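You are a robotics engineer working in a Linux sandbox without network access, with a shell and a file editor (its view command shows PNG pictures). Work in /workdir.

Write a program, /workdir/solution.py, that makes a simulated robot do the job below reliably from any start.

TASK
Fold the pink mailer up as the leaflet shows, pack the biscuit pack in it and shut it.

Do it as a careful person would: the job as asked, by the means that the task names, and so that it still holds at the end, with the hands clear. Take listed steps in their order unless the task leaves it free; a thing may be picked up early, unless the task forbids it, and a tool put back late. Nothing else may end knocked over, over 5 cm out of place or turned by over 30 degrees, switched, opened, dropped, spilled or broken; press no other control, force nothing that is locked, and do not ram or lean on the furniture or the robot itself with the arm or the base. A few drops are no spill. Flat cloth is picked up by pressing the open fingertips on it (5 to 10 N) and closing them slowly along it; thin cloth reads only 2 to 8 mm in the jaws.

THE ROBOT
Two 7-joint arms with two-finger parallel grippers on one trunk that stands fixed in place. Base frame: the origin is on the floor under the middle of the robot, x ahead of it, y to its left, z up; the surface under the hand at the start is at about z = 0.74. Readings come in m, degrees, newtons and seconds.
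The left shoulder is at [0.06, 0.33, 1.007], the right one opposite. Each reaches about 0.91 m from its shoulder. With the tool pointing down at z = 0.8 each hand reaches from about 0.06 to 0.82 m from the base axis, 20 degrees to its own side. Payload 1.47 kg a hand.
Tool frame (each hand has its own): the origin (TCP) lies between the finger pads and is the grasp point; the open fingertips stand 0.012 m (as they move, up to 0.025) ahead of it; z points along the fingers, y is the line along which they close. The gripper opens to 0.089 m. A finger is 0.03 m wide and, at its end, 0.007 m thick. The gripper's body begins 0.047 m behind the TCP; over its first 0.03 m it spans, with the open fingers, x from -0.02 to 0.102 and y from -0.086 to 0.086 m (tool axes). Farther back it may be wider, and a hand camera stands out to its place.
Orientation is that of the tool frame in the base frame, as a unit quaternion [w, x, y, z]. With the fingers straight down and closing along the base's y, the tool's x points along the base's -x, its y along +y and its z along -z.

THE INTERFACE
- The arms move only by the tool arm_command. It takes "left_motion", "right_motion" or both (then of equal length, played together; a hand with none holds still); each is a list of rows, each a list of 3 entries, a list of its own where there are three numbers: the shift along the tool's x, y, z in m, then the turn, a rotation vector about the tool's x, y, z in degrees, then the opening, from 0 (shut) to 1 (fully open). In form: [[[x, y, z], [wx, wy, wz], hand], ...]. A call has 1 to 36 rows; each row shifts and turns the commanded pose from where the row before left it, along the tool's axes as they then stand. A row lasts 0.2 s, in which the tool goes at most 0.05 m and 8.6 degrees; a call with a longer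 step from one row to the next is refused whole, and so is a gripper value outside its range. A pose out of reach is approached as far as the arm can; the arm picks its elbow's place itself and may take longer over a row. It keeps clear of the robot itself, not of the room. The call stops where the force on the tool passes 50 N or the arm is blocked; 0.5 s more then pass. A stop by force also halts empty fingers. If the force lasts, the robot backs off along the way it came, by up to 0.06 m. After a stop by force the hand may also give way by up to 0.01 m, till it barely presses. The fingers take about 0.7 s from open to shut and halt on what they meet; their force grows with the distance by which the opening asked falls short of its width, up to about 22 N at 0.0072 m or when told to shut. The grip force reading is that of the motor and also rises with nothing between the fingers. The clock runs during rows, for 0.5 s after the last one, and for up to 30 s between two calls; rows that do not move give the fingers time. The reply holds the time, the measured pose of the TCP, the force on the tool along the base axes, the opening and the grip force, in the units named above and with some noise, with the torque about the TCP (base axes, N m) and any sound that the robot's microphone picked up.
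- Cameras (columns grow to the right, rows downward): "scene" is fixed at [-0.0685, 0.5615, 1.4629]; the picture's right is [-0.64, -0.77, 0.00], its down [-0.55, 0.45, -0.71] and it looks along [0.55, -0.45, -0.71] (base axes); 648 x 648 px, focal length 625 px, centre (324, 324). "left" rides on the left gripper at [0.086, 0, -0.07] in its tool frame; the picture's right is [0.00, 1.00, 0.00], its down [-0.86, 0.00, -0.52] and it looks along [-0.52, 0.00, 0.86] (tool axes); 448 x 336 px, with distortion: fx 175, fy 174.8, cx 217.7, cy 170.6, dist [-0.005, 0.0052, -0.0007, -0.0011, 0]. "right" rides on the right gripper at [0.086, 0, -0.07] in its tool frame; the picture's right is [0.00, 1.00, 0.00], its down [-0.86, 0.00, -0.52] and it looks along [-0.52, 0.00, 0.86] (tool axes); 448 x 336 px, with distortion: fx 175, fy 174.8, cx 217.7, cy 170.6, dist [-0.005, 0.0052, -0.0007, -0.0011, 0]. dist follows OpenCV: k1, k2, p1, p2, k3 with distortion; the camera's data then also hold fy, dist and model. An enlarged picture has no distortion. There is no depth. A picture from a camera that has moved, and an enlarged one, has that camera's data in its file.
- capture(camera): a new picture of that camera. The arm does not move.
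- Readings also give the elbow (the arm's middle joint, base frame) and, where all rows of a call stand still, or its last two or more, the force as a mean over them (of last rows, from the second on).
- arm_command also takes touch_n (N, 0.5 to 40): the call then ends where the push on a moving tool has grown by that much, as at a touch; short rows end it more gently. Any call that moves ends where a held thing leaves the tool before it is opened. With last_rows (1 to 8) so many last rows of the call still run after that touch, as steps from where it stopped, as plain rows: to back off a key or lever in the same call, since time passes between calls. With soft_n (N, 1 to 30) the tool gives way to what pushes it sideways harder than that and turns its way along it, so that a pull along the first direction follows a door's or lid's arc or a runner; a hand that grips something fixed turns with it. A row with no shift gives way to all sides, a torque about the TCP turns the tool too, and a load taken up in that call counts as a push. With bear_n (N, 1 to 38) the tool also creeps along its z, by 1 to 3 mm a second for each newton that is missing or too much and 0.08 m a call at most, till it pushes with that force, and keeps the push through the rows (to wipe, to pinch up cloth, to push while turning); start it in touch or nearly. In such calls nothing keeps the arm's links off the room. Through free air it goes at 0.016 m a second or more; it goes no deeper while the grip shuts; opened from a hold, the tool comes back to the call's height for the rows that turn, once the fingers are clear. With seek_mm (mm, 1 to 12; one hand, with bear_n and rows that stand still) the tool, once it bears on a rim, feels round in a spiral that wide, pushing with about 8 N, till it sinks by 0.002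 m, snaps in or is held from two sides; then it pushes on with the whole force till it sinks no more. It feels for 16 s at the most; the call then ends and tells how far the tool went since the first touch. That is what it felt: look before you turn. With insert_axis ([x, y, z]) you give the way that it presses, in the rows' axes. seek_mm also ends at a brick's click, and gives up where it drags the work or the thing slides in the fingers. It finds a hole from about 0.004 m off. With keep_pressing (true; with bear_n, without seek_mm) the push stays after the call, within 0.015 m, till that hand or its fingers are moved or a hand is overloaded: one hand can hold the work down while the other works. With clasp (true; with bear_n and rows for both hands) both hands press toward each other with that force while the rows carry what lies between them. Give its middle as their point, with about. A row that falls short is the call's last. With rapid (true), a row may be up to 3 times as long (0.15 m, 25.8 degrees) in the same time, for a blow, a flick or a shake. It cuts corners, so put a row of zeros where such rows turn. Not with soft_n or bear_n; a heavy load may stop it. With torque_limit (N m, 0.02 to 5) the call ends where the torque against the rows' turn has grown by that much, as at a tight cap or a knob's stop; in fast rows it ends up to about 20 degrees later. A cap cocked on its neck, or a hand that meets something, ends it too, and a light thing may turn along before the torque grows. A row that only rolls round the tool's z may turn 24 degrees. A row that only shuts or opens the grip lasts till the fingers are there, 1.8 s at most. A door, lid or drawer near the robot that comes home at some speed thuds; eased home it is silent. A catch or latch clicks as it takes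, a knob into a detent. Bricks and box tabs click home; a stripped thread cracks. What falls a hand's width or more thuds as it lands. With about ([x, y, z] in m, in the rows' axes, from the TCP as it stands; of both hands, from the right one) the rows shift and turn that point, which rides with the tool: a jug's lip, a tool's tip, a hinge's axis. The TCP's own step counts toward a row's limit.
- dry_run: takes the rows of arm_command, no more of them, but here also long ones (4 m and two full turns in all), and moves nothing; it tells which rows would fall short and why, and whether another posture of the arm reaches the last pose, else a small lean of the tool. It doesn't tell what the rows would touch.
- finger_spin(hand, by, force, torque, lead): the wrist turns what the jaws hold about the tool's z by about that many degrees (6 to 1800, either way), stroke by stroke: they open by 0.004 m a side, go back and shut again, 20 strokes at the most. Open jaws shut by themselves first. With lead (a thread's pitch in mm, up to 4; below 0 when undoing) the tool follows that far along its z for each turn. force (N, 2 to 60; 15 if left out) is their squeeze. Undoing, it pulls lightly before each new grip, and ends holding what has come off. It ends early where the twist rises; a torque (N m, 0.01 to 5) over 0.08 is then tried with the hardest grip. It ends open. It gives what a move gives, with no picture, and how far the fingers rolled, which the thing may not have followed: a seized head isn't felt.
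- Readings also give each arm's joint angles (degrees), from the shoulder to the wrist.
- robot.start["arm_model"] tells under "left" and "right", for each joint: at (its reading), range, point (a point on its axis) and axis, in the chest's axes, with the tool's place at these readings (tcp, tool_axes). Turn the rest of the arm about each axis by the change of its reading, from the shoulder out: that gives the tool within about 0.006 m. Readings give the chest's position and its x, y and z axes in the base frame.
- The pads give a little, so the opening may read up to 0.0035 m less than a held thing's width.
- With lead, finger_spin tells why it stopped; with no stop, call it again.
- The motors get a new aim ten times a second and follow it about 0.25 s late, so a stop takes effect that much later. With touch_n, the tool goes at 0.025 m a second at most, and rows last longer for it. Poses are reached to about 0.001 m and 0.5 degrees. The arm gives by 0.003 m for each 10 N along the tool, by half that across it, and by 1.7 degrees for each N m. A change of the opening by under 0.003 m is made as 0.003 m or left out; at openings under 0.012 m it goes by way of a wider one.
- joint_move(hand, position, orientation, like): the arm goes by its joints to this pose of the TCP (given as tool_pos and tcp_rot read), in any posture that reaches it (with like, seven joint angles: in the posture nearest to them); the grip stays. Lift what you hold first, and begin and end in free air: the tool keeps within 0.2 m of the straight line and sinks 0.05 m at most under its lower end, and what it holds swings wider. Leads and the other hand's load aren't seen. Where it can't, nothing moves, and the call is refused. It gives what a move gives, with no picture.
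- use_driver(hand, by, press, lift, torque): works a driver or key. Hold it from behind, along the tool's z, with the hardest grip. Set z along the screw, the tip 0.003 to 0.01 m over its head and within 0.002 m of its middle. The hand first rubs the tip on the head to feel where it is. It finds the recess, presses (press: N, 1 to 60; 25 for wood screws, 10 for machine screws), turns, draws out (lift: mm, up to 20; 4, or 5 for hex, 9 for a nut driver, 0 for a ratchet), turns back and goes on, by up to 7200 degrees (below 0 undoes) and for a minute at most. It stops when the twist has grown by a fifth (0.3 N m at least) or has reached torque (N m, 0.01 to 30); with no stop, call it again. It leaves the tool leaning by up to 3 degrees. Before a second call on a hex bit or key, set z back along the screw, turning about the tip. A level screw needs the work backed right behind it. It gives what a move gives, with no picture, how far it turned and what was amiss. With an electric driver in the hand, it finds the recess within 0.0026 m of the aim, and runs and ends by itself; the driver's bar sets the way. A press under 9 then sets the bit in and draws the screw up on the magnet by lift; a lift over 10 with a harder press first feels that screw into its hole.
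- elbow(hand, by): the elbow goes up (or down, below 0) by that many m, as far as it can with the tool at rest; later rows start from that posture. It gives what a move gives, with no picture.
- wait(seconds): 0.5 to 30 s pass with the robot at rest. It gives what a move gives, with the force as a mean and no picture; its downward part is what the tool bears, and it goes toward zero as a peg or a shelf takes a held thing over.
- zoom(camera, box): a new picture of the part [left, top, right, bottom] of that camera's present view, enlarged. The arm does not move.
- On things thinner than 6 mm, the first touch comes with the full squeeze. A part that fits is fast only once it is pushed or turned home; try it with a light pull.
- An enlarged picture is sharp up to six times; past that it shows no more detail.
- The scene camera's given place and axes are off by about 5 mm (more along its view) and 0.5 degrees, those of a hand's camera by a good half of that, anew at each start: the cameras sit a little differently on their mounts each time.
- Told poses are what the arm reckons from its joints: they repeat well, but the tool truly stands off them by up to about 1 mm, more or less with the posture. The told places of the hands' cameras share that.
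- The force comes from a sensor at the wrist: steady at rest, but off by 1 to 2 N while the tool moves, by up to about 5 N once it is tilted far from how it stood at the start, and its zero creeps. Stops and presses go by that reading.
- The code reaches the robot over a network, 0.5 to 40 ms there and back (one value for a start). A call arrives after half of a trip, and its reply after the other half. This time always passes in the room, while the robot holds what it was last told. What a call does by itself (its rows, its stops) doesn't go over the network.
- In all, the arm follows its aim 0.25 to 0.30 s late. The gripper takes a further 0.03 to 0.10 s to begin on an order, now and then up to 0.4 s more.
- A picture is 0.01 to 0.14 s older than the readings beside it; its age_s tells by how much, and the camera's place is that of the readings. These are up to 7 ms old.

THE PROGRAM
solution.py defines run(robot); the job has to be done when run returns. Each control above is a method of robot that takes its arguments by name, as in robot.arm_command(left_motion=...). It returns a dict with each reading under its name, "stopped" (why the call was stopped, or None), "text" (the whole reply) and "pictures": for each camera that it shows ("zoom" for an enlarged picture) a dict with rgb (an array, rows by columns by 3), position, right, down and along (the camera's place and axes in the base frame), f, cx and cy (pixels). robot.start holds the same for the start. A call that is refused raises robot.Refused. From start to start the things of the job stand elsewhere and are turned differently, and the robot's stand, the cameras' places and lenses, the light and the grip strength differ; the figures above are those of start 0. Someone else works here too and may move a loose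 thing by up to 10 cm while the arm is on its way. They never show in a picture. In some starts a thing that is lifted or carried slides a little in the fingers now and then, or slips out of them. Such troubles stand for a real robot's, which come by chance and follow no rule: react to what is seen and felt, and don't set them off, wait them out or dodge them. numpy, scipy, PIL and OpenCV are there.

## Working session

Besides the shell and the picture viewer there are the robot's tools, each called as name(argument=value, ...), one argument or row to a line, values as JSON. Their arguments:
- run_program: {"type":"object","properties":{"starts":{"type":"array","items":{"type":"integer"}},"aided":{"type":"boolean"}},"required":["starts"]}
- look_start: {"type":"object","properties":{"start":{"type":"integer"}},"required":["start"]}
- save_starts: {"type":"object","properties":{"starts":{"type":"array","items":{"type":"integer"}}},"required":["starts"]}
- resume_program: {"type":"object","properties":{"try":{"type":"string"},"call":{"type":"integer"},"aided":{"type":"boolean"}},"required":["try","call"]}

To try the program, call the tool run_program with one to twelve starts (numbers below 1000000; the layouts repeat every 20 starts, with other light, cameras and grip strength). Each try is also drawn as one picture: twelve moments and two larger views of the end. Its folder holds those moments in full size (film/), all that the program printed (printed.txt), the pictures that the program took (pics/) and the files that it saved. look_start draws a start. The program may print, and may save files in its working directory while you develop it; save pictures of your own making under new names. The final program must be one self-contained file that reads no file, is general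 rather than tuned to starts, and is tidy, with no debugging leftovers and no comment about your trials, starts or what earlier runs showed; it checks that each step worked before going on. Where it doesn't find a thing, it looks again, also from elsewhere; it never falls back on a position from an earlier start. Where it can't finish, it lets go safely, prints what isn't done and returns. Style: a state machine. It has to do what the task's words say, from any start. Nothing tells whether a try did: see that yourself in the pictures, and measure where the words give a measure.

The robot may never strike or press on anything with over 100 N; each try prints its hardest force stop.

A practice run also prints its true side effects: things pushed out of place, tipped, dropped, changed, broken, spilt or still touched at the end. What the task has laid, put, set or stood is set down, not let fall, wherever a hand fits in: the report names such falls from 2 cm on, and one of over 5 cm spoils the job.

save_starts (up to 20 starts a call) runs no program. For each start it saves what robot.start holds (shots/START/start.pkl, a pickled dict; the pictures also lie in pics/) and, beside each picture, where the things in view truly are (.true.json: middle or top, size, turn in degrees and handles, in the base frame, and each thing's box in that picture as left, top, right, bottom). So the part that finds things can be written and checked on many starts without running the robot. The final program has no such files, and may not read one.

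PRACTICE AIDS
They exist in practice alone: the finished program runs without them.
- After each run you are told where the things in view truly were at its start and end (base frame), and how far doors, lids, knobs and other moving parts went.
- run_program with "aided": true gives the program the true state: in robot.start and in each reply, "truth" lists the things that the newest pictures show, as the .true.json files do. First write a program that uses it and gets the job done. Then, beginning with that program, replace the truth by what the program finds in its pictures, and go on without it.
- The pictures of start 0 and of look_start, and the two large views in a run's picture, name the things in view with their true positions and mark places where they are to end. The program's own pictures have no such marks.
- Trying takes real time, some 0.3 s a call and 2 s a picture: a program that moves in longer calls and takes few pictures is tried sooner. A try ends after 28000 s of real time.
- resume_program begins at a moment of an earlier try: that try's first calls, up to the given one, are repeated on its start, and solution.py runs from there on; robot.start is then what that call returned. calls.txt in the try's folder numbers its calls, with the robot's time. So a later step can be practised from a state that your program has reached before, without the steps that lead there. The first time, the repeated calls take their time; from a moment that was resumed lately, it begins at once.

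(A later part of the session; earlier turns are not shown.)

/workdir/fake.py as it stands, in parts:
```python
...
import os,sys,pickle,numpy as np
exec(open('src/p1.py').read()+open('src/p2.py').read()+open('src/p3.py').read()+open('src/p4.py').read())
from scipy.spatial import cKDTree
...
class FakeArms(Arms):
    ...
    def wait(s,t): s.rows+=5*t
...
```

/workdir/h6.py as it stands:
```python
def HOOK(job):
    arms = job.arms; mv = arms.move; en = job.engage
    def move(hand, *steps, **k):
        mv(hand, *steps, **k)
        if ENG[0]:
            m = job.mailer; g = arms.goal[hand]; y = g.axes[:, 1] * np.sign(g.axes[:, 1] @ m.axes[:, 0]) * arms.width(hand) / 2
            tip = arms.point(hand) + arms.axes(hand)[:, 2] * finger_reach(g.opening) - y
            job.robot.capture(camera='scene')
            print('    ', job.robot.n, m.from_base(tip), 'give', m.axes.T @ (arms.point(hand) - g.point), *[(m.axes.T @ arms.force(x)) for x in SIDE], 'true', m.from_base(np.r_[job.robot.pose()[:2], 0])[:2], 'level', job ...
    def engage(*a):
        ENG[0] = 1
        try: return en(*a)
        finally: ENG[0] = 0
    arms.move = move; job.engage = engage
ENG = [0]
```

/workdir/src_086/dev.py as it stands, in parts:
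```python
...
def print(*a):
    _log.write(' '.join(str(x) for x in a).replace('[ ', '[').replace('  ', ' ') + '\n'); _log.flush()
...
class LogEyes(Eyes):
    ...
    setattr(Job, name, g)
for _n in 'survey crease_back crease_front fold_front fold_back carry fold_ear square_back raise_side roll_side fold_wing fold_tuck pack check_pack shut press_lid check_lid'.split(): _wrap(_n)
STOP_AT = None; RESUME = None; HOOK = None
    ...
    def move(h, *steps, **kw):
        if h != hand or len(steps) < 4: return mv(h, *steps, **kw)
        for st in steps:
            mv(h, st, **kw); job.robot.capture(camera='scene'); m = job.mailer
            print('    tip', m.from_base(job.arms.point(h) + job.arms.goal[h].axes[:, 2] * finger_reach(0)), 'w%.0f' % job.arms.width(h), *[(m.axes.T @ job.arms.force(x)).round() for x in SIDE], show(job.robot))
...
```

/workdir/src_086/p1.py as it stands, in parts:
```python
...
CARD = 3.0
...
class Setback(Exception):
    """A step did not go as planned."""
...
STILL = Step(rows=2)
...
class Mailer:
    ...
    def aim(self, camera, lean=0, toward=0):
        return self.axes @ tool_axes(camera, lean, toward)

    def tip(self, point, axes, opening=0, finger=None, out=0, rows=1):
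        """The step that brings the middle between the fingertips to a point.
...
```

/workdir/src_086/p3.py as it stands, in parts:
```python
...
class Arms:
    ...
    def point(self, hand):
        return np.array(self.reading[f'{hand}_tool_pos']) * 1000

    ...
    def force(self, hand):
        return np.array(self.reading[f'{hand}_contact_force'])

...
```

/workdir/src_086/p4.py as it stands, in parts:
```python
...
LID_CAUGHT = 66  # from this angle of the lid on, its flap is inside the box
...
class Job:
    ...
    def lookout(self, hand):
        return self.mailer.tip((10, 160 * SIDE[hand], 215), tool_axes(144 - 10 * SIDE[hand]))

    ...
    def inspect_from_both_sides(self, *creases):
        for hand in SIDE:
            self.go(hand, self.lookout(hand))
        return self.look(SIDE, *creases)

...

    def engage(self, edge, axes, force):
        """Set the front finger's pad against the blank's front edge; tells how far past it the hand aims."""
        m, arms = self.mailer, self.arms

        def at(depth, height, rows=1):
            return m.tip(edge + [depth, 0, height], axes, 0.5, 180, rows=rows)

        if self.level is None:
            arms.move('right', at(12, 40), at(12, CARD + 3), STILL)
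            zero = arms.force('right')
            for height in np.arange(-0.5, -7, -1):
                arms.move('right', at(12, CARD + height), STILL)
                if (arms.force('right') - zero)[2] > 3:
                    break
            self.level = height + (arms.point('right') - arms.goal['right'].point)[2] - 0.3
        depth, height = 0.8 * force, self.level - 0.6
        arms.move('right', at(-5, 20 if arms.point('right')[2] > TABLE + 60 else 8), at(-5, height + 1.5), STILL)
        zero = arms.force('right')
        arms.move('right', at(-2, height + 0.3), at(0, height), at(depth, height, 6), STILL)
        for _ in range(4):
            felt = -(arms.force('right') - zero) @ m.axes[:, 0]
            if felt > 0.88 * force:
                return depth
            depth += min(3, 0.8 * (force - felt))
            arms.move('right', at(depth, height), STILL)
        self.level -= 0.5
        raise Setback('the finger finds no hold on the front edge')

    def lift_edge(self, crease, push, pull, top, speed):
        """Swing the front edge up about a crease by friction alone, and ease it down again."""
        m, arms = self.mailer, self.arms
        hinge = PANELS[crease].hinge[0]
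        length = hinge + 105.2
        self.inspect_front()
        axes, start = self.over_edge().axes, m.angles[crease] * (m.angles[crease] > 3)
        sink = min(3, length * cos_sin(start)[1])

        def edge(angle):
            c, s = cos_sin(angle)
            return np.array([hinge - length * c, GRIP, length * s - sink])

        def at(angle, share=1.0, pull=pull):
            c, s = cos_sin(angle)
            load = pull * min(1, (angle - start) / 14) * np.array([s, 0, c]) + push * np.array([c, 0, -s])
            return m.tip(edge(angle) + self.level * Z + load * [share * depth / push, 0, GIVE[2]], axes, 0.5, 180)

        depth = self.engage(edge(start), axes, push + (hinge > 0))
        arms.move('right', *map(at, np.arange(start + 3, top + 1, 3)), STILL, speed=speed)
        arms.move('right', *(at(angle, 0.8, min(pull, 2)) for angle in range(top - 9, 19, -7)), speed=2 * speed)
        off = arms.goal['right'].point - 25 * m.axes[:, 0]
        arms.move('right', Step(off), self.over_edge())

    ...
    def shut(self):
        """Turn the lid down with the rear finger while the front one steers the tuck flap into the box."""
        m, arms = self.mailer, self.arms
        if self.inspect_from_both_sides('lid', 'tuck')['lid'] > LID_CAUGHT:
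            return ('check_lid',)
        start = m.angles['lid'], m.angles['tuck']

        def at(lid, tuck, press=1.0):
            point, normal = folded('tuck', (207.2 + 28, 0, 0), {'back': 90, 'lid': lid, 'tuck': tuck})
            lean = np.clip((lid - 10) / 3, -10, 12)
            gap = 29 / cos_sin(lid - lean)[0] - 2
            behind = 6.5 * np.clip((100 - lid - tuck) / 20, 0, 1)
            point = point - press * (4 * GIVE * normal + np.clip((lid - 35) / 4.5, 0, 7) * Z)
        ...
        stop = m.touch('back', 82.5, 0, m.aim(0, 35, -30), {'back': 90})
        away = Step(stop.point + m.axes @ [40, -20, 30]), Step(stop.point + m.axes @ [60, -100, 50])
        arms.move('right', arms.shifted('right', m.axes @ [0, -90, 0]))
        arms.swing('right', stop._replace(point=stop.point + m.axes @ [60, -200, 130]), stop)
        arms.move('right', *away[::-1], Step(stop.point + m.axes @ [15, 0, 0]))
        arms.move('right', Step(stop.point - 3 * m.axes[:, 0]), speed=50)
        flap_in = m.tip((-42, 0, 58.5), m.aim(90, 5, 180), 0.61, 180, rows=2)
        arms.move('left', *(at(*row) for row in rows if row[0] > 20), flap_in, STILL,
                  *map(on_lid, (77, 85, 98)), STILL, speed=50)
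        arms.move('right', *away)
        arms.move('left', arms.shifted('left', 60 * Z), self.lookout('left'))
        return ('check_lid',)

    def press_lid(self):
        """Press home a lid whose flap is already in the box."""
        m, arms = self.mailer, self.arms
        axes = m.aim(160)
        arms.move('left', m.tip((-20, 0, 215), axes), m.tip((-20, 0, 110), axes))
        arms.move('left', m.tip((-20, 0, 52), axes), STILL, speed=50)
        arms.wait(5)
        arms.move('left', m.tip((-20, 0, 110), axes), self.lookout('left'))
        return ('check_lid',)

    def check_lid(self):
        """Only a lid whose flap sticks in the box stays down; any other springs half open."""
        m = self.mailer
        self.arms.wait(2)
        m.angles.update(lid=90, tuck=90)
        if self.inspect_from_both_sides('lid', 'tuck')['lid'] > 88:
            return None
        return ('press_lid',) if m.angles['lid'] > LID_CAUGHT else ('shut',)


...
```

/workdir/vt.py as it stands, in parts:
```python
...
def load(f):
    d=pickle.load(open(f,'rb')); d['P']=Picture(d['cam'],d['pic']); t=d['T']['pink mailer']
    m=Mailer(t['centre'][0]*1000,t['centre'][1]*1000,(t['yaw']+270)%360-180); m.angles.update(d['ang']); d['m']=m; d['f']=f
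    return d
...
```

```bash
cd /workdir; ls runs/086_start212 | head; tail -32 runs/086_start212/calls.txt | cut -c1-220; echo; sed -n 28,75p runs/086_start209/calls.txt | cut -c1-160
```

```text
calls.txt
film
film.png
pics
printed.txt
solution.py
266 574.1 s arm_command
267 575.5 s joint_move
268 576.3 s arm_command
269 579.1 s joint_move
270 580.3 s arm_command
271 580.3 s zoom
272 580.4 s zoom
273 584.3 s zoom
274 584.5 s zoom
275 584.6 s zoom
276 584.6 s zoom
277 590.8 s joint_move
278 592.0 s arm_command
279 593.1 s arm_command
280 596.7 s arm_command
281 597.9 s arm_command
282 601.5 s joint_move
283 602.3 s arm_command
284 604.6 s arm_command
285 605.6 s arm_command
286 611.2 s arm_command
287 612.8 s arm_command
288 615.5 s arm_command
289 618.0 s wait
290 621.5 s joint_move
291 622.2 s arm_command
292 622.3 s zoom
293 622.3 s zoom
294 630.7 s joint_move
295 631.4 s arm_command
296 633.0 s joint_move
297 633.8 s arm_command

28 45.4 s joint_move
29 46.5 s arm_command
30 46.6 s zoom
31 46.6 s zoom
32 49.5 s arm_command
33 50.6 s arm_command
34 51.8 s arm_command
35 53.1 s arm_command
36 55.7 s arm_command
37 60.2 s arm_command
38 61.9 s arm_command
39 63.0 s arm_command
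40 65.0 s arm_command
41 66.7 s arm_command
42 68.7 s arm_command
43 70.2 s arm_command
44 71.8 s arm_command
45 73.3 s arm_command
46 74.8 s arm_command
47 76.4 s arm_command
48 76.4 s zoom
49 76.5 s zoom
50 79.3 s arm_command
51 81.0 s arm_command
52 83.0 s arm_command
53 84.5 s arm_command
54 86.1 s arm_command
55 87.7 s arm_command
56 87.7 s zoom
57 87.7 s zoom
58 90.6 s arm_command
59 93.1 s arm_command
60 94.2 s arm_command
61 95.4 s arm_command
62 96.6 s arm_command
63 97.7 s arm_command
64 100.3 s arm_command
65 102.8 s joint_move
66 104.0 s arm_command
67 106.9 s arm_command
68 108.7 s arm_command
69 112.7 s joint_move
70 113.4 s arm_command
71 113.5 s zoom
72 113.5 s zoom
73 113.6 s zoom
74 117.5 s joint_move
75 118.2 s arm_command
```

View /workdir/runs/086_start212/film.png

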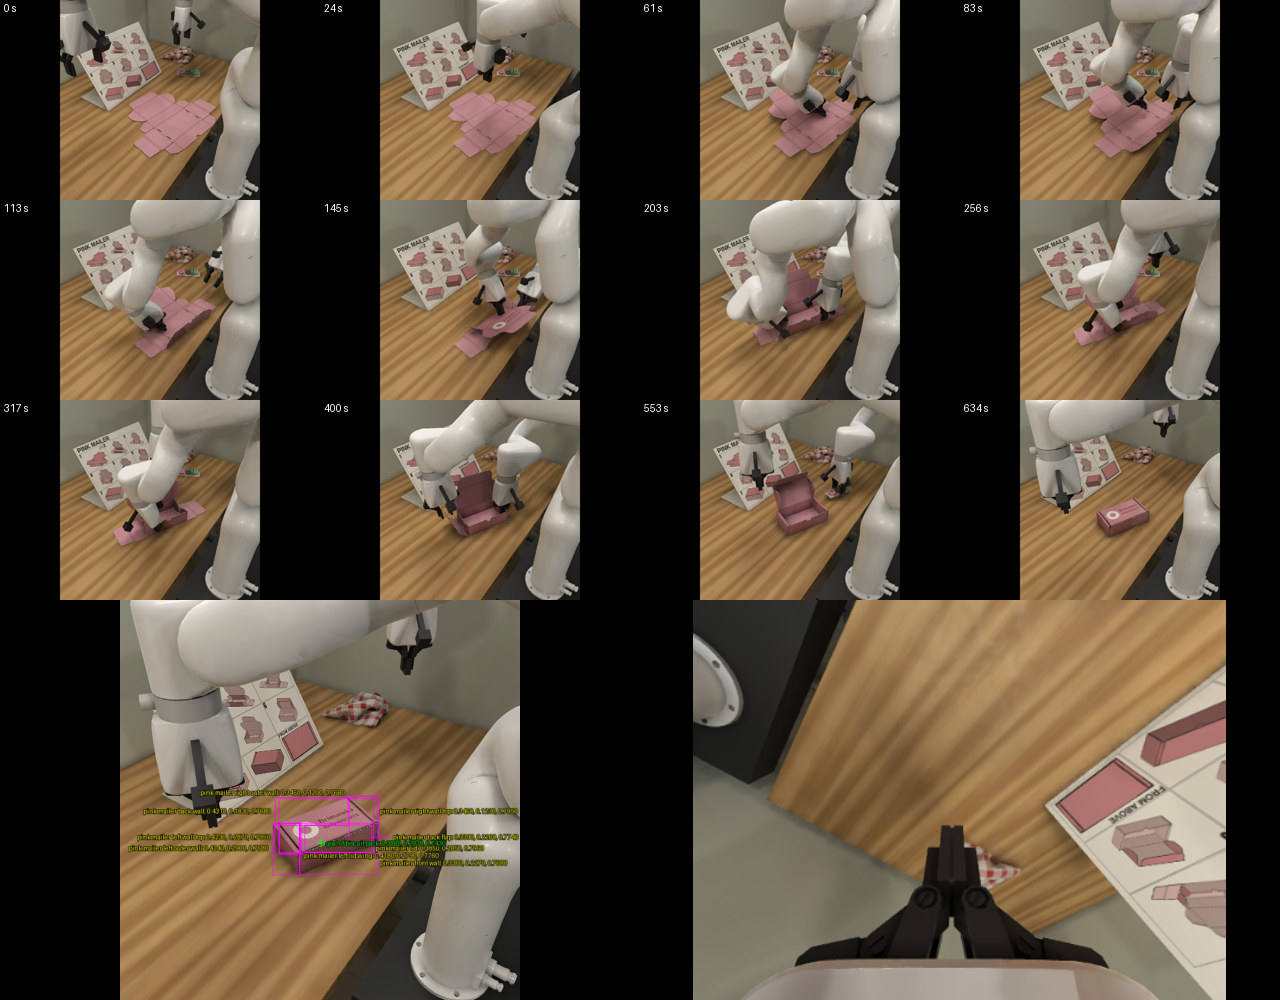

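```bash
cd /workdir; ls runs/086_start212/pics | tail -24; ls runs/086_start212/film; cat mont.py; mkdir -p v; cd runs/086_start212/pics; python /workdir/mont.py /workdir/v/a.png 4 330 $(ls *.png | tail -12)
```

```text
293_zoom.json
293_zoom.png
295_zoom.json
295_zoom.png
304_zoom.json
304_zoom.png
309_zoom.json
309_zoom.png
317_zoom.json
317_zoom.png
318_zoom.json
318_zoom.png
319_zoom.json
319_zoom.png
321_zoom.json
321_zoom.png
322_zoom.json
322_zoom.png
323_zoom.json
323_zoom.png
340_zoom.json
340_zoom.png
341_zoom.json
341_zoom.png
00_0s.png
01_24s.png
02_61s.png
03_83s.png
04_113s.png
05_145s.png
06_203s.png
07_256s.png
08_317s.png
09_400s.png
10_553s.png
11_634s.png
import sys, cv2, numpy as np
def mont(files, out, cols, w=None):
    ims=[cv2.imread(f) if isinstance(f,str) else f for f in files]
    if w: ims=[cv2.resize(i,(w,int(i.shape[0]*w/i.shape[1])),interpolation=cv2.INTER_AREA if w<i.shape[1] else cv2.INTER_CUBIC) for i in ims]
    H=max(i.shape[0] for i in ims); W=max(i.shape[1] for i in ims)
    rows=(len(ims)+cols-1)//cols
    M=np.zeros((rows*H,cols*W,3),np.uint8)
    for k,i in enumerate(ims):
        M[k//cols*H:k//cols*H+i.shape[0],k%cols*W:k%cols*W+i.shape[1]]=i
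    cv2.imwrite(out,M)
if __name__=='__main__':
    mont(sys.argv[4:],sys.argv[1],int(sys.argv[2]),int(sys.argv[3]) or None)
```

View /workdir/v/a.png

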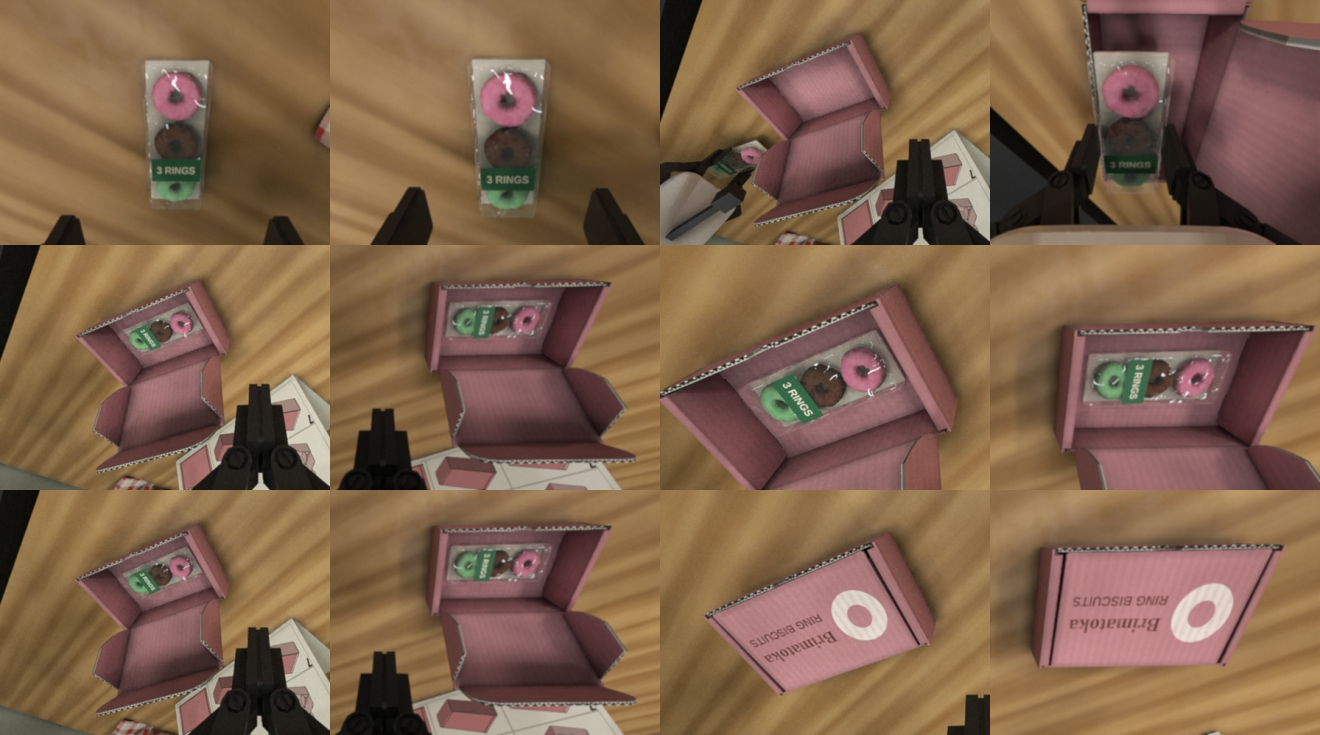

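```bash
cd /workdir; cat > solution.py <<'P'
import numpy as np
def run(robot):
    r = robot.start
    for k in r:
        if k.startswith(('left','right')) and 'joint' not in k and 'elbow' not in k: print(k, np.round(r[k], 4))
    r = robot.capture(camera='scene')
    t = r['truth']; t = t['things'] if isinstance(t, dict) else t
    print([(x['name'][12:], x.get('now'), x['centre']) for x in t if x['name'][12:] in ('lid', 'tuck flap', '', 'back wall') or 'pack' in x['name']])
    robot.zoom(camera='scene', box=[200, 250, 460, 510])
    robot.capture(camera='left'); robot.capture(camera='right')
P
```

```text
(no output)
```

resume_program(
  try="086_start212",
  call=286,
  aided=true,
)

```text
start 212: the program ran to its end; ended at 611 s after 4 calls; force stops 0; side effects: mailer lid is still touched; picture: runs/087_start212/film.png
truly, at the start (base frame, m): pink mailer middle [0.32, 0.181, 0.741], turned -101.0 degrees; biscuit pack middle [0.486, -0.204, 0.75], turned -151.0 degrees; pink mailer inside top [0.324, 0.18, 0.743], turned -101.0 degrees; pink mailer right lid wing middle [0.454, 0.05, 0.741], turned to 0.0 degrees (shut 90.0, open 0.0); pink mailer right back ear middle [0.374, 0.055, 0.741], turned to 0.0 degrees (shut 90.0, open 0.0); mailer leaflet middle [0.715, 0.08, 0.873], turned -90.0 degrees; pink mailer right inner wall middle [0.285, 0.005, 0.741], turned to 0.0 degrees (shut 90.0, open 0.0); pink mailer right wall top middle [0.291, 0.034, 0.741], turned to 0.0 degrees (shut 90.0, open 0.0); pink mailer tuck flap middle [0.546, 0.135, 0.741], turned to -0.0 degrees (shut 90.0, open 0.0); pink mailer right outer wall middle [0.296, 0.063, 0.741], turned to -0.0 degrees (shut 90.0, open 0.0); pink mailer lid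 middle [0.474, 0.15, 0.741], turned to -0.0 degrees (shut 90.0, open 0.0); tea towel middle [0.62, -0.377, 0.761], its own corners [[0.642, -0.292, 0.741], [0.565, -0.399, 0.741], [0.573, -0.462, 0.755], [0.71, -0.321, 0.741]], 23% lying open; pink mailer back wall middle [0.398, 0.165, 0.741], turned to -0.0 degrees (shut 90.0, open 0.0); pink mailer left inner wall middle [0.356, 0.356, 0.741], turned to 0.0 degrees (shut 90.0, open 0.0); pink mailer left back ear middle [0.419, 0.276, 0.741], turned to 0.0 degrees (shut 90.0, open 0.0); pink mailer left wall top middle [0.35, 0.327, 0.741], turned to 0.0 degrees (shut 90.0, open 0.0)
truly, at the end (base frame, m): pink mailer middle [0.385, 0.205, 0.741], turned -115.0 degrees; biscuit pack middle [0.381, 0.204, 0.753], turned -115.0 degrees; pink mailer lid middle [0.385, 0.205, 0.796], turned to 87.2 degrees (shut 90.0, open 0.0); pink mailer tuck flap middle [0.34, 0.226, 0.774], turned to 92.2 degrees (shut 90.0, open 0.0); pink mailer back wall middle [0.432, 0.183, 0.768], turned to 91.4 degrees (shut 90.0, open 0.0); pink mailer front wall middle [0.337, 0.227, 0.768], turned to 89.1 degrees (shut 90.0, open 0.0); pink mailer left lid wing middle [0.418, 0.279, 0.777], turned to 93.4 degrees (shut 90.0, open 0.0); pink mailer right lid wing middle [0.35, 0.132, 0.777], turned to 93.6 degrees (shut 90.0, open 0.0); pink mailer left wall top middle [0.423, 0.287, 0.795], turned to 81.1 degrees (shut 90.0, open 0.0); pink mailer right wall top middle [0.347, 0.123, 0.795], turned to 80.8 degrees (shut 90.0, open 0.0); pink mailer left inner wall middle [0.422, 0.283, 0.77], turned to 98.0 degrees (shut 90.0, open 0.0); pink mailer right inner wall middle [0.348, 0.127, 0.77], turned to 98.3 degrees (shut 90.0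, open 0.0); pink mailer left front ear middle [0.396, 0.299, 0.767], turned to 89.4 degrees (shut 90.0, open 0.0); pink mailer left outer wall middle [0.425, 0.29, 0.768], turned to 89.5 degrees (shut 90.0, open 0.0); pink mailer right outer wall middle [0.345, 0.12, 0.768], turned to 89.5 degrees (shut 90.0, open 0.0); mailer leaflet middle [0.715, 0.08, 0.873], turned -90.0 degrees
truly, parts that move: pink mailer right lid wing turns from 90 (shut) to 0 (open) degrees: 0 at the start, 0 to 161.8 on the way, 93.6 at the end; pink mailer right back ear turns from 90 (shut) to 0 (open) degrees: 0 at the start, -42.4 to 164.4 on the way, 89.5 at the end; pink mailer right inner wall turns from 90 (shut) to 0 (open) degrees: 0 at the start, 0 to 109.1 on the way, 98.3 at the end; pink mailer right wall top turns from 90 (shut) to 0 (open) degrees: 0 at the start, 0 to 98.4 on the way, 80.8 at the end; pink mailer tuck flap turns from 90 (shut) to 0 (open) degrees: -0 at the start, -0 to 98.1 on the way, 92.2 at the end; pink mailer right outer wall turns from 90 (shut) to 0 (open) degrees: -0 at the start, -0.1 to 90.4 on the way, 89.5 at the end; pink mailer lid turns from 90 (shut) to 0 (open) degrees: -0 at the start, -48.7 to 87.2 on the way, 87.2 at the end; pink mailer back wall turns from 90 (shut) to 0 (open) degrees: -0 at the start, -0 to 152 on the way, 91.4 at the end
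left_tool_pos [0.3631 0.2159 0.8016]
left_tcp_rot [0.028 0.841 0.541 0.017]
left_contact_force [ 2.4 -0.3  4. ]
left_mean force [ 2.59 -0.24  5.12]
left_wrist_torque [-0.08  0.    0.02]
left_width 0.0824
left_gripper_force 2.7
right_tool_pos [0.4589 0.1639 0.7907]
right_tcp_rot [-0.203  0.932 -0.205 -0.222]
right_contact_force [ 0.2 -0.2 -0.3]
right_mean force [ 0.18 -0.22 -0.27]
right_wrist_torque [ 0.04  0.06 -0.02]
right_width 0.0
right_gripper_force 21.0
[('', None, [0.385, 0.205, 0.741]), ('', None, [0.381, 0.204, 0.753]), ('lid', 87.2, [0.385, 0.205, 0.796]), ('tuck flap', 92.2, [0.34, 0.226, 0.774]), ('back wall', 91.4, [0.432, 0.183, 0.768])]
```

```bash
cd /workdir/runs/087_start212/pics; ls; python /workdir/mont.py /workdir/v/a.png 3 520 $(ls *.png | tail -3); cd /workdir; grep -n "def tip" -A14 src/p1.py; grep -n "def finger_reach" -A5 src/p1.py; cat h5.py
```

```text
335_scene.json
335_scene.png
336_zoom.json
336_zoom.png
337_left.json
337_left.png
338_right.json
338_right.png
150:    def tip(self, point, axes, opening=0, finger=None, out=0, rows=1):
151-        """The step that brings the middle between the fingertips to a point.
152-
153-        With finger, it is the tip of the finger on that bearing, out millimetres behind its pad.
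154-        """
155-        side = 0 if finger is None else np.sign(axes[:, 1] @ self.axes @ bearing(finger))
156-        offset = [0, side * (SPAN / 2 * opening + out), finger_reach(opening)]
157-        return Step(self.to_base(point) - axes @ offset, axes, opening, rows)
158-
159-    def touch(self, panel, u, v, axes, angles):
160-        """The step in which the shut fingers meet a panel's outer face, folded to these angles."""
161-        point, normal = folded(panel, (u, v, 0), angles)
162-        x, y, z = -axes.T @ self.axes @ normal
163-        bulk = max(14.5 * abs(x) + 6.5 * abs(y), 8 * abs(x) + 13.5 * abs(y) - 10 * z)
164-        return self.tip(point + normal * bulk, axes)
53:def finger_reach(opening):
54-    """How far the fingertips stand ahead of the TCP; they swing on 55 mm links."""
55-    return np.sqrt(55 ** 2 - (SPAN / 2 * opening - 9.5) ** 2) - 30.45
56-
57-
58-Step = namedtuple('Step', 'point axes opening rows', defaults=(None, None, None, 1))
def HOOK(job):
    """stop part way through the main shut move, then log the retry step by step"""
    done = set(); arms = job.arms; mv = arms.move
    def move(hand, *steps, **k):
        if NSTEP and STATE[0] == ('shut',) and not done and len(steps) >= 9:
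            done.add(1); print('!! inject'); mv(hand, *steps[:NSTEP], **k); raise Setback('injected')
        if (not NSTEP or job.tries[('shut',)] > 1) and STATE[0] == ('shut',) and LOG and hand == 'left' and len(steps) > 2:
            for st in steps:
                mv(hand, st, **k); job.robot.capture(camera='scene'); m = job.mailer; g = arms.goal[hand]
                mid = arms.point(hand) + g.axes[:, 2] * finger_reach(g.opening); y = g.axes[:, 1] * np.sign(g.axes[:, 1] @ m.axes[:, 0]) * arms.width(hand) / 2
                print('    ', hand[0], job.robot.n, 'front', m.from_base(mid - y)[::2], 'rear', m.from_base(mid + y)[::2], 'give', (m.axes.T @ (arms.point(hand) - g.point))[::2], *[(m.axes.T @ arms.force(x)).round()[::2] for x in SIDE], 'du%.0f' % m.from_base(np.r_[job.robot.pose()[:2], 0])[0], show(job.robot))
        else: mv(hand, *steps, **k)
    arms.move = move
```

View /workdir/v/a.png

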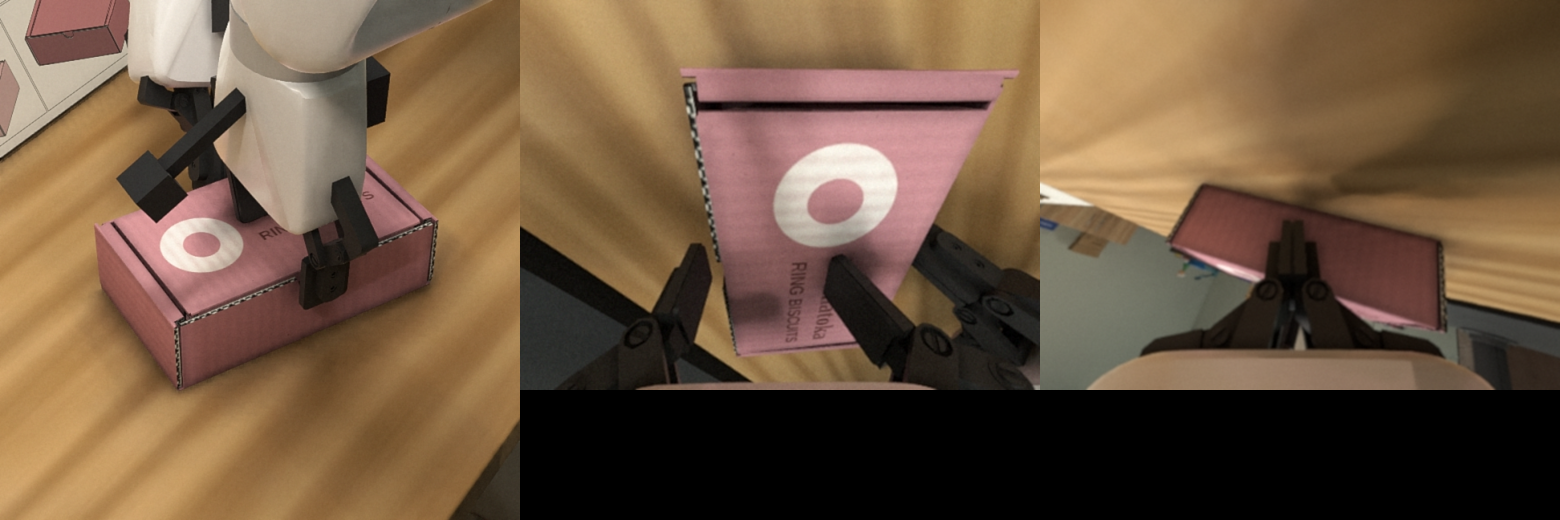

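```bash
cd /workdir; python - <<'P'
s=open('src/p4.py').read()
a=s.index("    def press_lid(self):"); b=s.index("def run(robot):")
s=s[:a]+'''    def lid_angle(self):
        self.mailer.angles.update(lid=90, tuck=90)
        return self.inspect_from_both_sides('lid', 'tuck')['lid']

    def press_lid(self):
        """Press the lid home. Only a lid whose flap sticks in the box has stayed down; any other springs back."""
        m, arms = self.mailer, self.arms
        arms.wait(2)
        if not self.lid_angle() > LID_CAUGHT:
            return ('shut',)
        axes = m.aim(160)
        arms.move('left', m.tip((-28, 0, 215), axes), m.tip((-28, 0, 110), axes))
        arms.move('left', m.tip((-28, 0, 49), axes), STILL, speed=50)
        arms.wait(3)
        arms.move('left', m.tip((-28, 0, 110), axes), self.lookout('left'))
        return None if self.lid_angle() > 88.5 else ('press_lid',)


'''+s[b:]
s=s.replace("return ('check_lid',)","return ('press_lid',)").replace("map(on_lid, (77, 85, 98))","map(on_lid, (77, 85, 91))")
open('src/p4.py','w').write(s)
d=open('src/dev.py').read().replace(" press_lid check_lid'"," press_lid'"); open('src/dev.py','w').write(d)
P
grep -n check_lid src/* fake.py t4.py; ./B "$(cat h6.py)" 'STOP_AT=lambda s,j: s[0]=="fold_front"'
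```

```text
(no output)
```

run_program(
  starts=[209],
  aided=true,
)

```text
start 209: the program ran to its end; ended at 95 s after 68 calls; force stops 0; side effects: mailer is still touched; picture: runs/088_start209/film.png
truly, at the start (base frame, m): pink mailer middle [0.309, 0.113, 0.741], turned -87.0 degrees; biscuit pack middle [0.44, -0.208, 0.75], turned -22.0 degrees; pink mailer inside top [0.313, 0.114, 0.743], turned -87.0 degrees; pink mailer right lid wing middle [0.472, 0.021, 0.741], turned to 0.0 degrees (shut 90.0, open 0.0); pink mailer right back ear middle [0.393, 0.005, 0.741], turned to 0.0 degrees (shut 90.0, open 0.0); pink mailer right inner wall middle [0.319, -0.065, 0.741], turned to 0.0 degrees (shut 90.0, open 0.0); pink mailer right wall top middle [0.317, -0.036, 0.741], turned to 0.0 degrees (shut 90.0, open 0.0); pink mailer right outer wall middle [0.316, -0.006, 0.741], turned to -0.0 degrees (shut 90.0, open 0.0); pink mailer left back ear middle [0.381, 0.23, 0.741], turned to 0.0 degrees (shut 90.0, open 0.0); pink mailer left lid wing middle [0.461, 0.223, 0.741], turned to 0.0 degrees (shut 90.0, open 0.0); mailer leaflet middle [0.753, 0.014, 0.873], turned -89.0 degrees; pink mailer left outer wall middle [0.303, 0.233, 0.741], turned to -0.0 degrees (shut 90.0, open 0.0); pink mailer left wall top middle [0.302, 0.263, 0.741], turned to 0.0 degrees (shut 90.0, open 0.0); pink mailer left inner wall middle [0.3, 0.292, 0.741], turned to 0.0 degrees (shut 90.0, open 0.0); pink mailer back wall middle [0.388, 0.118, 0.741], turned to -0.0 degrees (shut 90.0, open 0.0); pink mailer lid middle [0.466, 0.122, 0.741], turned to -0.0 degrees (shut 90.0, open 0.0)
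truly, at the end (base frame, m): pink mailer middle [0.311, 0.114, 0.741], turned -86.0 degrees; biscuit pack middle [0.44, -0.208, 0.75], turned -22.0 degrees; pink mailer inside top [0.315, 0.114, 0.743], turned -86.0 degrees; pink mailer left outer wall middle [0.303, 0.234, 0.742], turned to 0.6 degrees (shut 90.0, open 0.0); pink mailer left back ear middle [0.38, 0.231, 0.75], turned to 0.1 degrees (shut 90.0, open 0.0); pink mailer left wall top middle [0.301, 0.264, 0.742], turned to -0.0 degrees (shut 90.0, open 0.0); pink mailer back wall middle [0.388, 0.119, 0.75], turned to 18.9 degrees (shut 90.0, open 0.0); pink mailer left inner wall middle [0.3, 0.293, 0.742], turned to -0.0 degrees (shut 90.0, open 0.0); pink mailer left front ear middle [0.227, 0.222, 0.749], turned to -0.0 degrees (shut 90.0, open 0.0); pink mailer front wall middle [0.233, 0.109, 0.749], turned to 16.9 degrees (shut 90.0, open 0.0); pink mailer left lid wing middle [0.456, 0.224, 0.775], turned to 0.0 degrees (shut 90.0, open 0.0); pink mailer right front ear middle [0.241, -0.003, 0.749], turned to 0.0 degrees (shut 90.0, open 0.0); pink mailer lid middle [0.461, 0.124, 0.775], turned to 0.0 degrees (shut 90.0, open 0.0); pink mailer right outer wall middle [0.318, -0.006, 0.742], turned to 0.8 degrees (shut 90.0, open 0.0); pink mailer right wall top middle [0.32, -0.035, 0.742], turned to -0.0 degrees (shut 90.0, open 0.0); pink mailer right back ear middle [0.394, 0.006, 0.75], turned to 0.6 degrees (shut 90.0, open 0.0)
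truly, parts that move: pink mailer right lid wing turns from 90 (shut) to 0 (open) degrees: 0 at the start, 0 to 0.3 on the way, 0.3 at the end; pink mailer right back ear turns from 90 (shut) to 0 (open) degrees: 0 at the start, -0.3 to 0.6 on the way, 0.6 at the end; pink mailer right inner wall turns from 90 (shut) to 0 (open) degrees: 0 at the start, 0 to 0 on the way, -0 at the end; pink mailer right wall top turns from 90 (shut) to 0 (open) degrees: 0 at the start, 0 to 0 on the way, -0 at the end; pink mailer right outer wall turns from 90 (shut) to 0 (open) degrees: -0 at the start, -0 to 4.6 on the way, 0.8 at the end; pink mailer left back ear turns from 90 (shut) to 0 (open) degrees: 0 at the start, 0 to 0.1 on the way, 0.1 at the end; pink mailer left lid wing turns from 90 (shut) to 0 (open) degrees: 0 at the start, 0 to 0 on the way, 0 at the end; pink mailer left outer wall turns from 90 (shut) to 0 (open) degrees: -0 at the start, -0 to 2.7 on the way, 0.6 at the end
```

```bash
cd /workdir; cut -c1-160 runs/088_start209/log.txt; sed -n 75,175p runs/086_start209/calls.txt | awk '{printf "%s:%s ", $1, substr($4,1,1)}'
```

```text
 search True 3 309 113 3 e[3.  0.8 -0. ] 1902/134 
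== survey call 3 t=0
 calib 309 113 3 e[0.7 0.6 -0.3] 1902/134 
== crease_back call 20 t=31
 look 31 309 114 3 e[0.6 -1.1 -0.3] 1118/280 F=-0-0 B=0-0
   33 [-93.7 -65.9  5.9] give [-0.7 0.2 -0.1] [2.1 -0.2 26.3] [0.2 0.5 -0.1] true [-0.6 1.1] level None
   35 [-93. -65.6  3.7] give [0.1 0.4 1.2] [2. -0.1 26.2] [0.1 -0.4 2.7] true [-0.6 1.1] level None
   37 [-93.5 -65.6  3.3] give [-0.1 0.5 1.8] [2.1 -0.1 26.1] [-0.3 -1.3 4.7] true [-0.6 1.1] level None
   39 [-110.  -66.2  1.1] give [0. -0.2 0.2] [2.1 -0.2 26.2] [0.2 0.1 0.3] true [-0.6 1.1] level 0.0027703545864142254
   41 [-104.7 -65.1  0.4] give [-5.7 0.9 1.1] [2.1 -0.3 26. ] [-9.6 0.8 5.1] true [-0.6 1.1] level 0.0027703545864142254
 look 53 309 114 3 e[-0.2 -1.1 -0.3] 1220/377 F=1-1 B=19-0
== crease_front call 53 t=75
 look 55 309 114 3 e[-0.2 -1.1 -0.3] 1221/378 F=1-1 B=19-0
   57 [-110.8 -65.6  1. ] give [-0.5 0.5 0.1] [3.9 -0.9 27.6] [-1.5 0.2 0.2] true [0.2 1.1] level 0.0027703545864142254
   59 [-110.7 -65.3  -0.4] give [-13.2  0.8  0.5] [4.2 -1. 27.1] [-22.8 -0.8  6. ] true [0.2 1.1] level 0.0027703545864142254
 look 68 311 114 4 e[-0.9 -0.5 -0.9] 1282/446 F=17-1 B=19-0
== fold_front call 68 t=95
end t=95 311 114 4 t0 B=19 F=17
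75:a 76:j 77:a 78:z 79:z 80:j 81:a 82:j 83:a 84:j 85:a 86:a 87:a 88:a 89:a 90:a 91:j 92:a 93:z 94:z 95:a 96:a 97:a 98:a 99:a 100:a 101:a 102:a 103:a 104:a 105:a 106:z 107:z 108:a 109:a 110:a 111:a 112:a 113:a 114:z 115:z 116:a 117:a 118:a 119:a 120:a 121:a 122:a 123:a 124:a 125:a 126:a 127:z 128:z 129:a 130:a 131:a 132:a 133:a 134:a 135:z 136:z 137:a 138:a 139:a 140:a 141:a 142:a 143:a 144:a 145:a 146:a 147:a 148:z 149:z 150:a 151:a 152:a 153:a 154:a 155:a 156:a 157:z 158:z 159:a 160:a 161:a 162:a 163:a 164:a 165:a 166:a 167:a 168:a 169:a 170:z 171:z 172:z 173:z 174:a 175:a 
```

```bash
cd /workdir; python - <<'P'
s=open('src/p4.py').read()
a=s.index("    def engage(self"); b=s.index("    def lift_edge(")
s=s[:a]+'''    def engage(self, edge, axes, force):
        """Set the front finger's pad against the blank's front edge; tells how far past it the hand aims.

        The fingertip has to land on the table between two edges, the card's and the table's own.
        """
        m, arms = self.mailer, self.arms

        def at(depth, height, rows=1):
            return m.tip(edge + [depth, 0, height], axes, 0.5, 180, rows=rows)

        def reached():
            return (arms.point('right') - at(0, 0).point) @ m.axes

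        arms.move('right', at(12 if self.level is None else -2, 20))
        if self.level is None:
            arms.move('right', at(12, CARD + 3), STILL)
            zero = arms.force('right')
            for height in np.arange(-0.5, -7, -1):
                arms.move('right', at(12, CARD + height), STILL)
                if (arms.force('right') - zero)[2] > 3:
                    break
            self.level = reached()[2] - CARD - 0.3
        low = self.level - 0.6
        for gap in (2, 0.5, 4):
            arms.move('right', at(-gap, low + 9), at(-gap, low + 5), STILL)
            zero, depth = arms.force('right'), 0.8 * force
            arms.move('right', at(-gap, low + 1.5), at(-gap, low, 2), at(depth, low, 7), STILL)
            while abs(reached()[0]) < 3 and depth < 2 * force:
                felt = -(arms.force('right') - zero) @ m.axes[:, 0]
                if felt > 0.88 * force:
                    return depth
                depth += min(3, 0.8 * (force - felt))
                arms.move('right', at(depth, low), STILL)
            arms.move('right', at(reached()[0] - 1, low + 1, 2))
        self.level = None
        raise Setback('the finger finds no hold on the front edge')

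'''+s[b:]
open('src/p4.py','w').write(s)
P
./B "$(cat h6.py)" 'STOP_AT=lambda s,j: s[0]=="fold_front"'; python - <<'P'
import json,glob
for s in range(20):
    t=json.load(open(glob.glob(f'/workdir/shots/{s}/pics/*scene.true.json')[0])); t=t['things'] if isinstance(t,dict) else t
    m=[x for x in t if x['name']=='pink mailer'][0]
    import numpy as np
    h=np.radians(m['yaw']+90); x=m['centre'][0]*1000
    print(s, round(x), round(m['yaw']+90), 'edge x at grip', [round(x-105.2*np.cos(h)-v*np.sin(h)) for v in (-81,-51)], 'front-most', round(min(x-105.2*np.cos(h)-v*np.sin(h) for v in (-137,137))))
P
```

```text
0 370 -10 edge x at grip [252, 258] front-most 243
1 406 26 edge x at grip [347, 334] front-most 251
2 346 -13 edge x at grip [225, 232] front-most 213
3 411 -6 edge x at grip [298, 301] front-most 292
4 387 -3 edge x at grip [278, 279] front-most 275
5 340 4 edge x at grip [241, 239] front-most 225
6 301 -1 edge x at grip [194, 195] front-most 193
7 351 8 edge x at grip [258, 254] front-most 228
8 312 -4 edge x at grip [201, 203] front-most 197
9 309 3 edge x at grip [208, 207] front-most 197
10 344 3 edge x at grip [243, 242] front-most 232
11 359 7 edge x at grip [264, 261] front-most 238
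12 320 -11 edge x at grip [201, 207] front-most 191
13 332 -3 edge x at grip [223, 224] front-most 220
14 334 9 edge x at grip [243, 238] front-most 209
15 359 -4 edge x at grip [248, 250] front-most 244
16 390 -11 edge x at grip [271, 277] front-most 261
17 326 -11 edge x at grip [207, 213] front-most 197
18 311 12 edge x at grip [225, 219] front-most 180
19 385 -4 edge x at grip [274, 276] front-most 270
```

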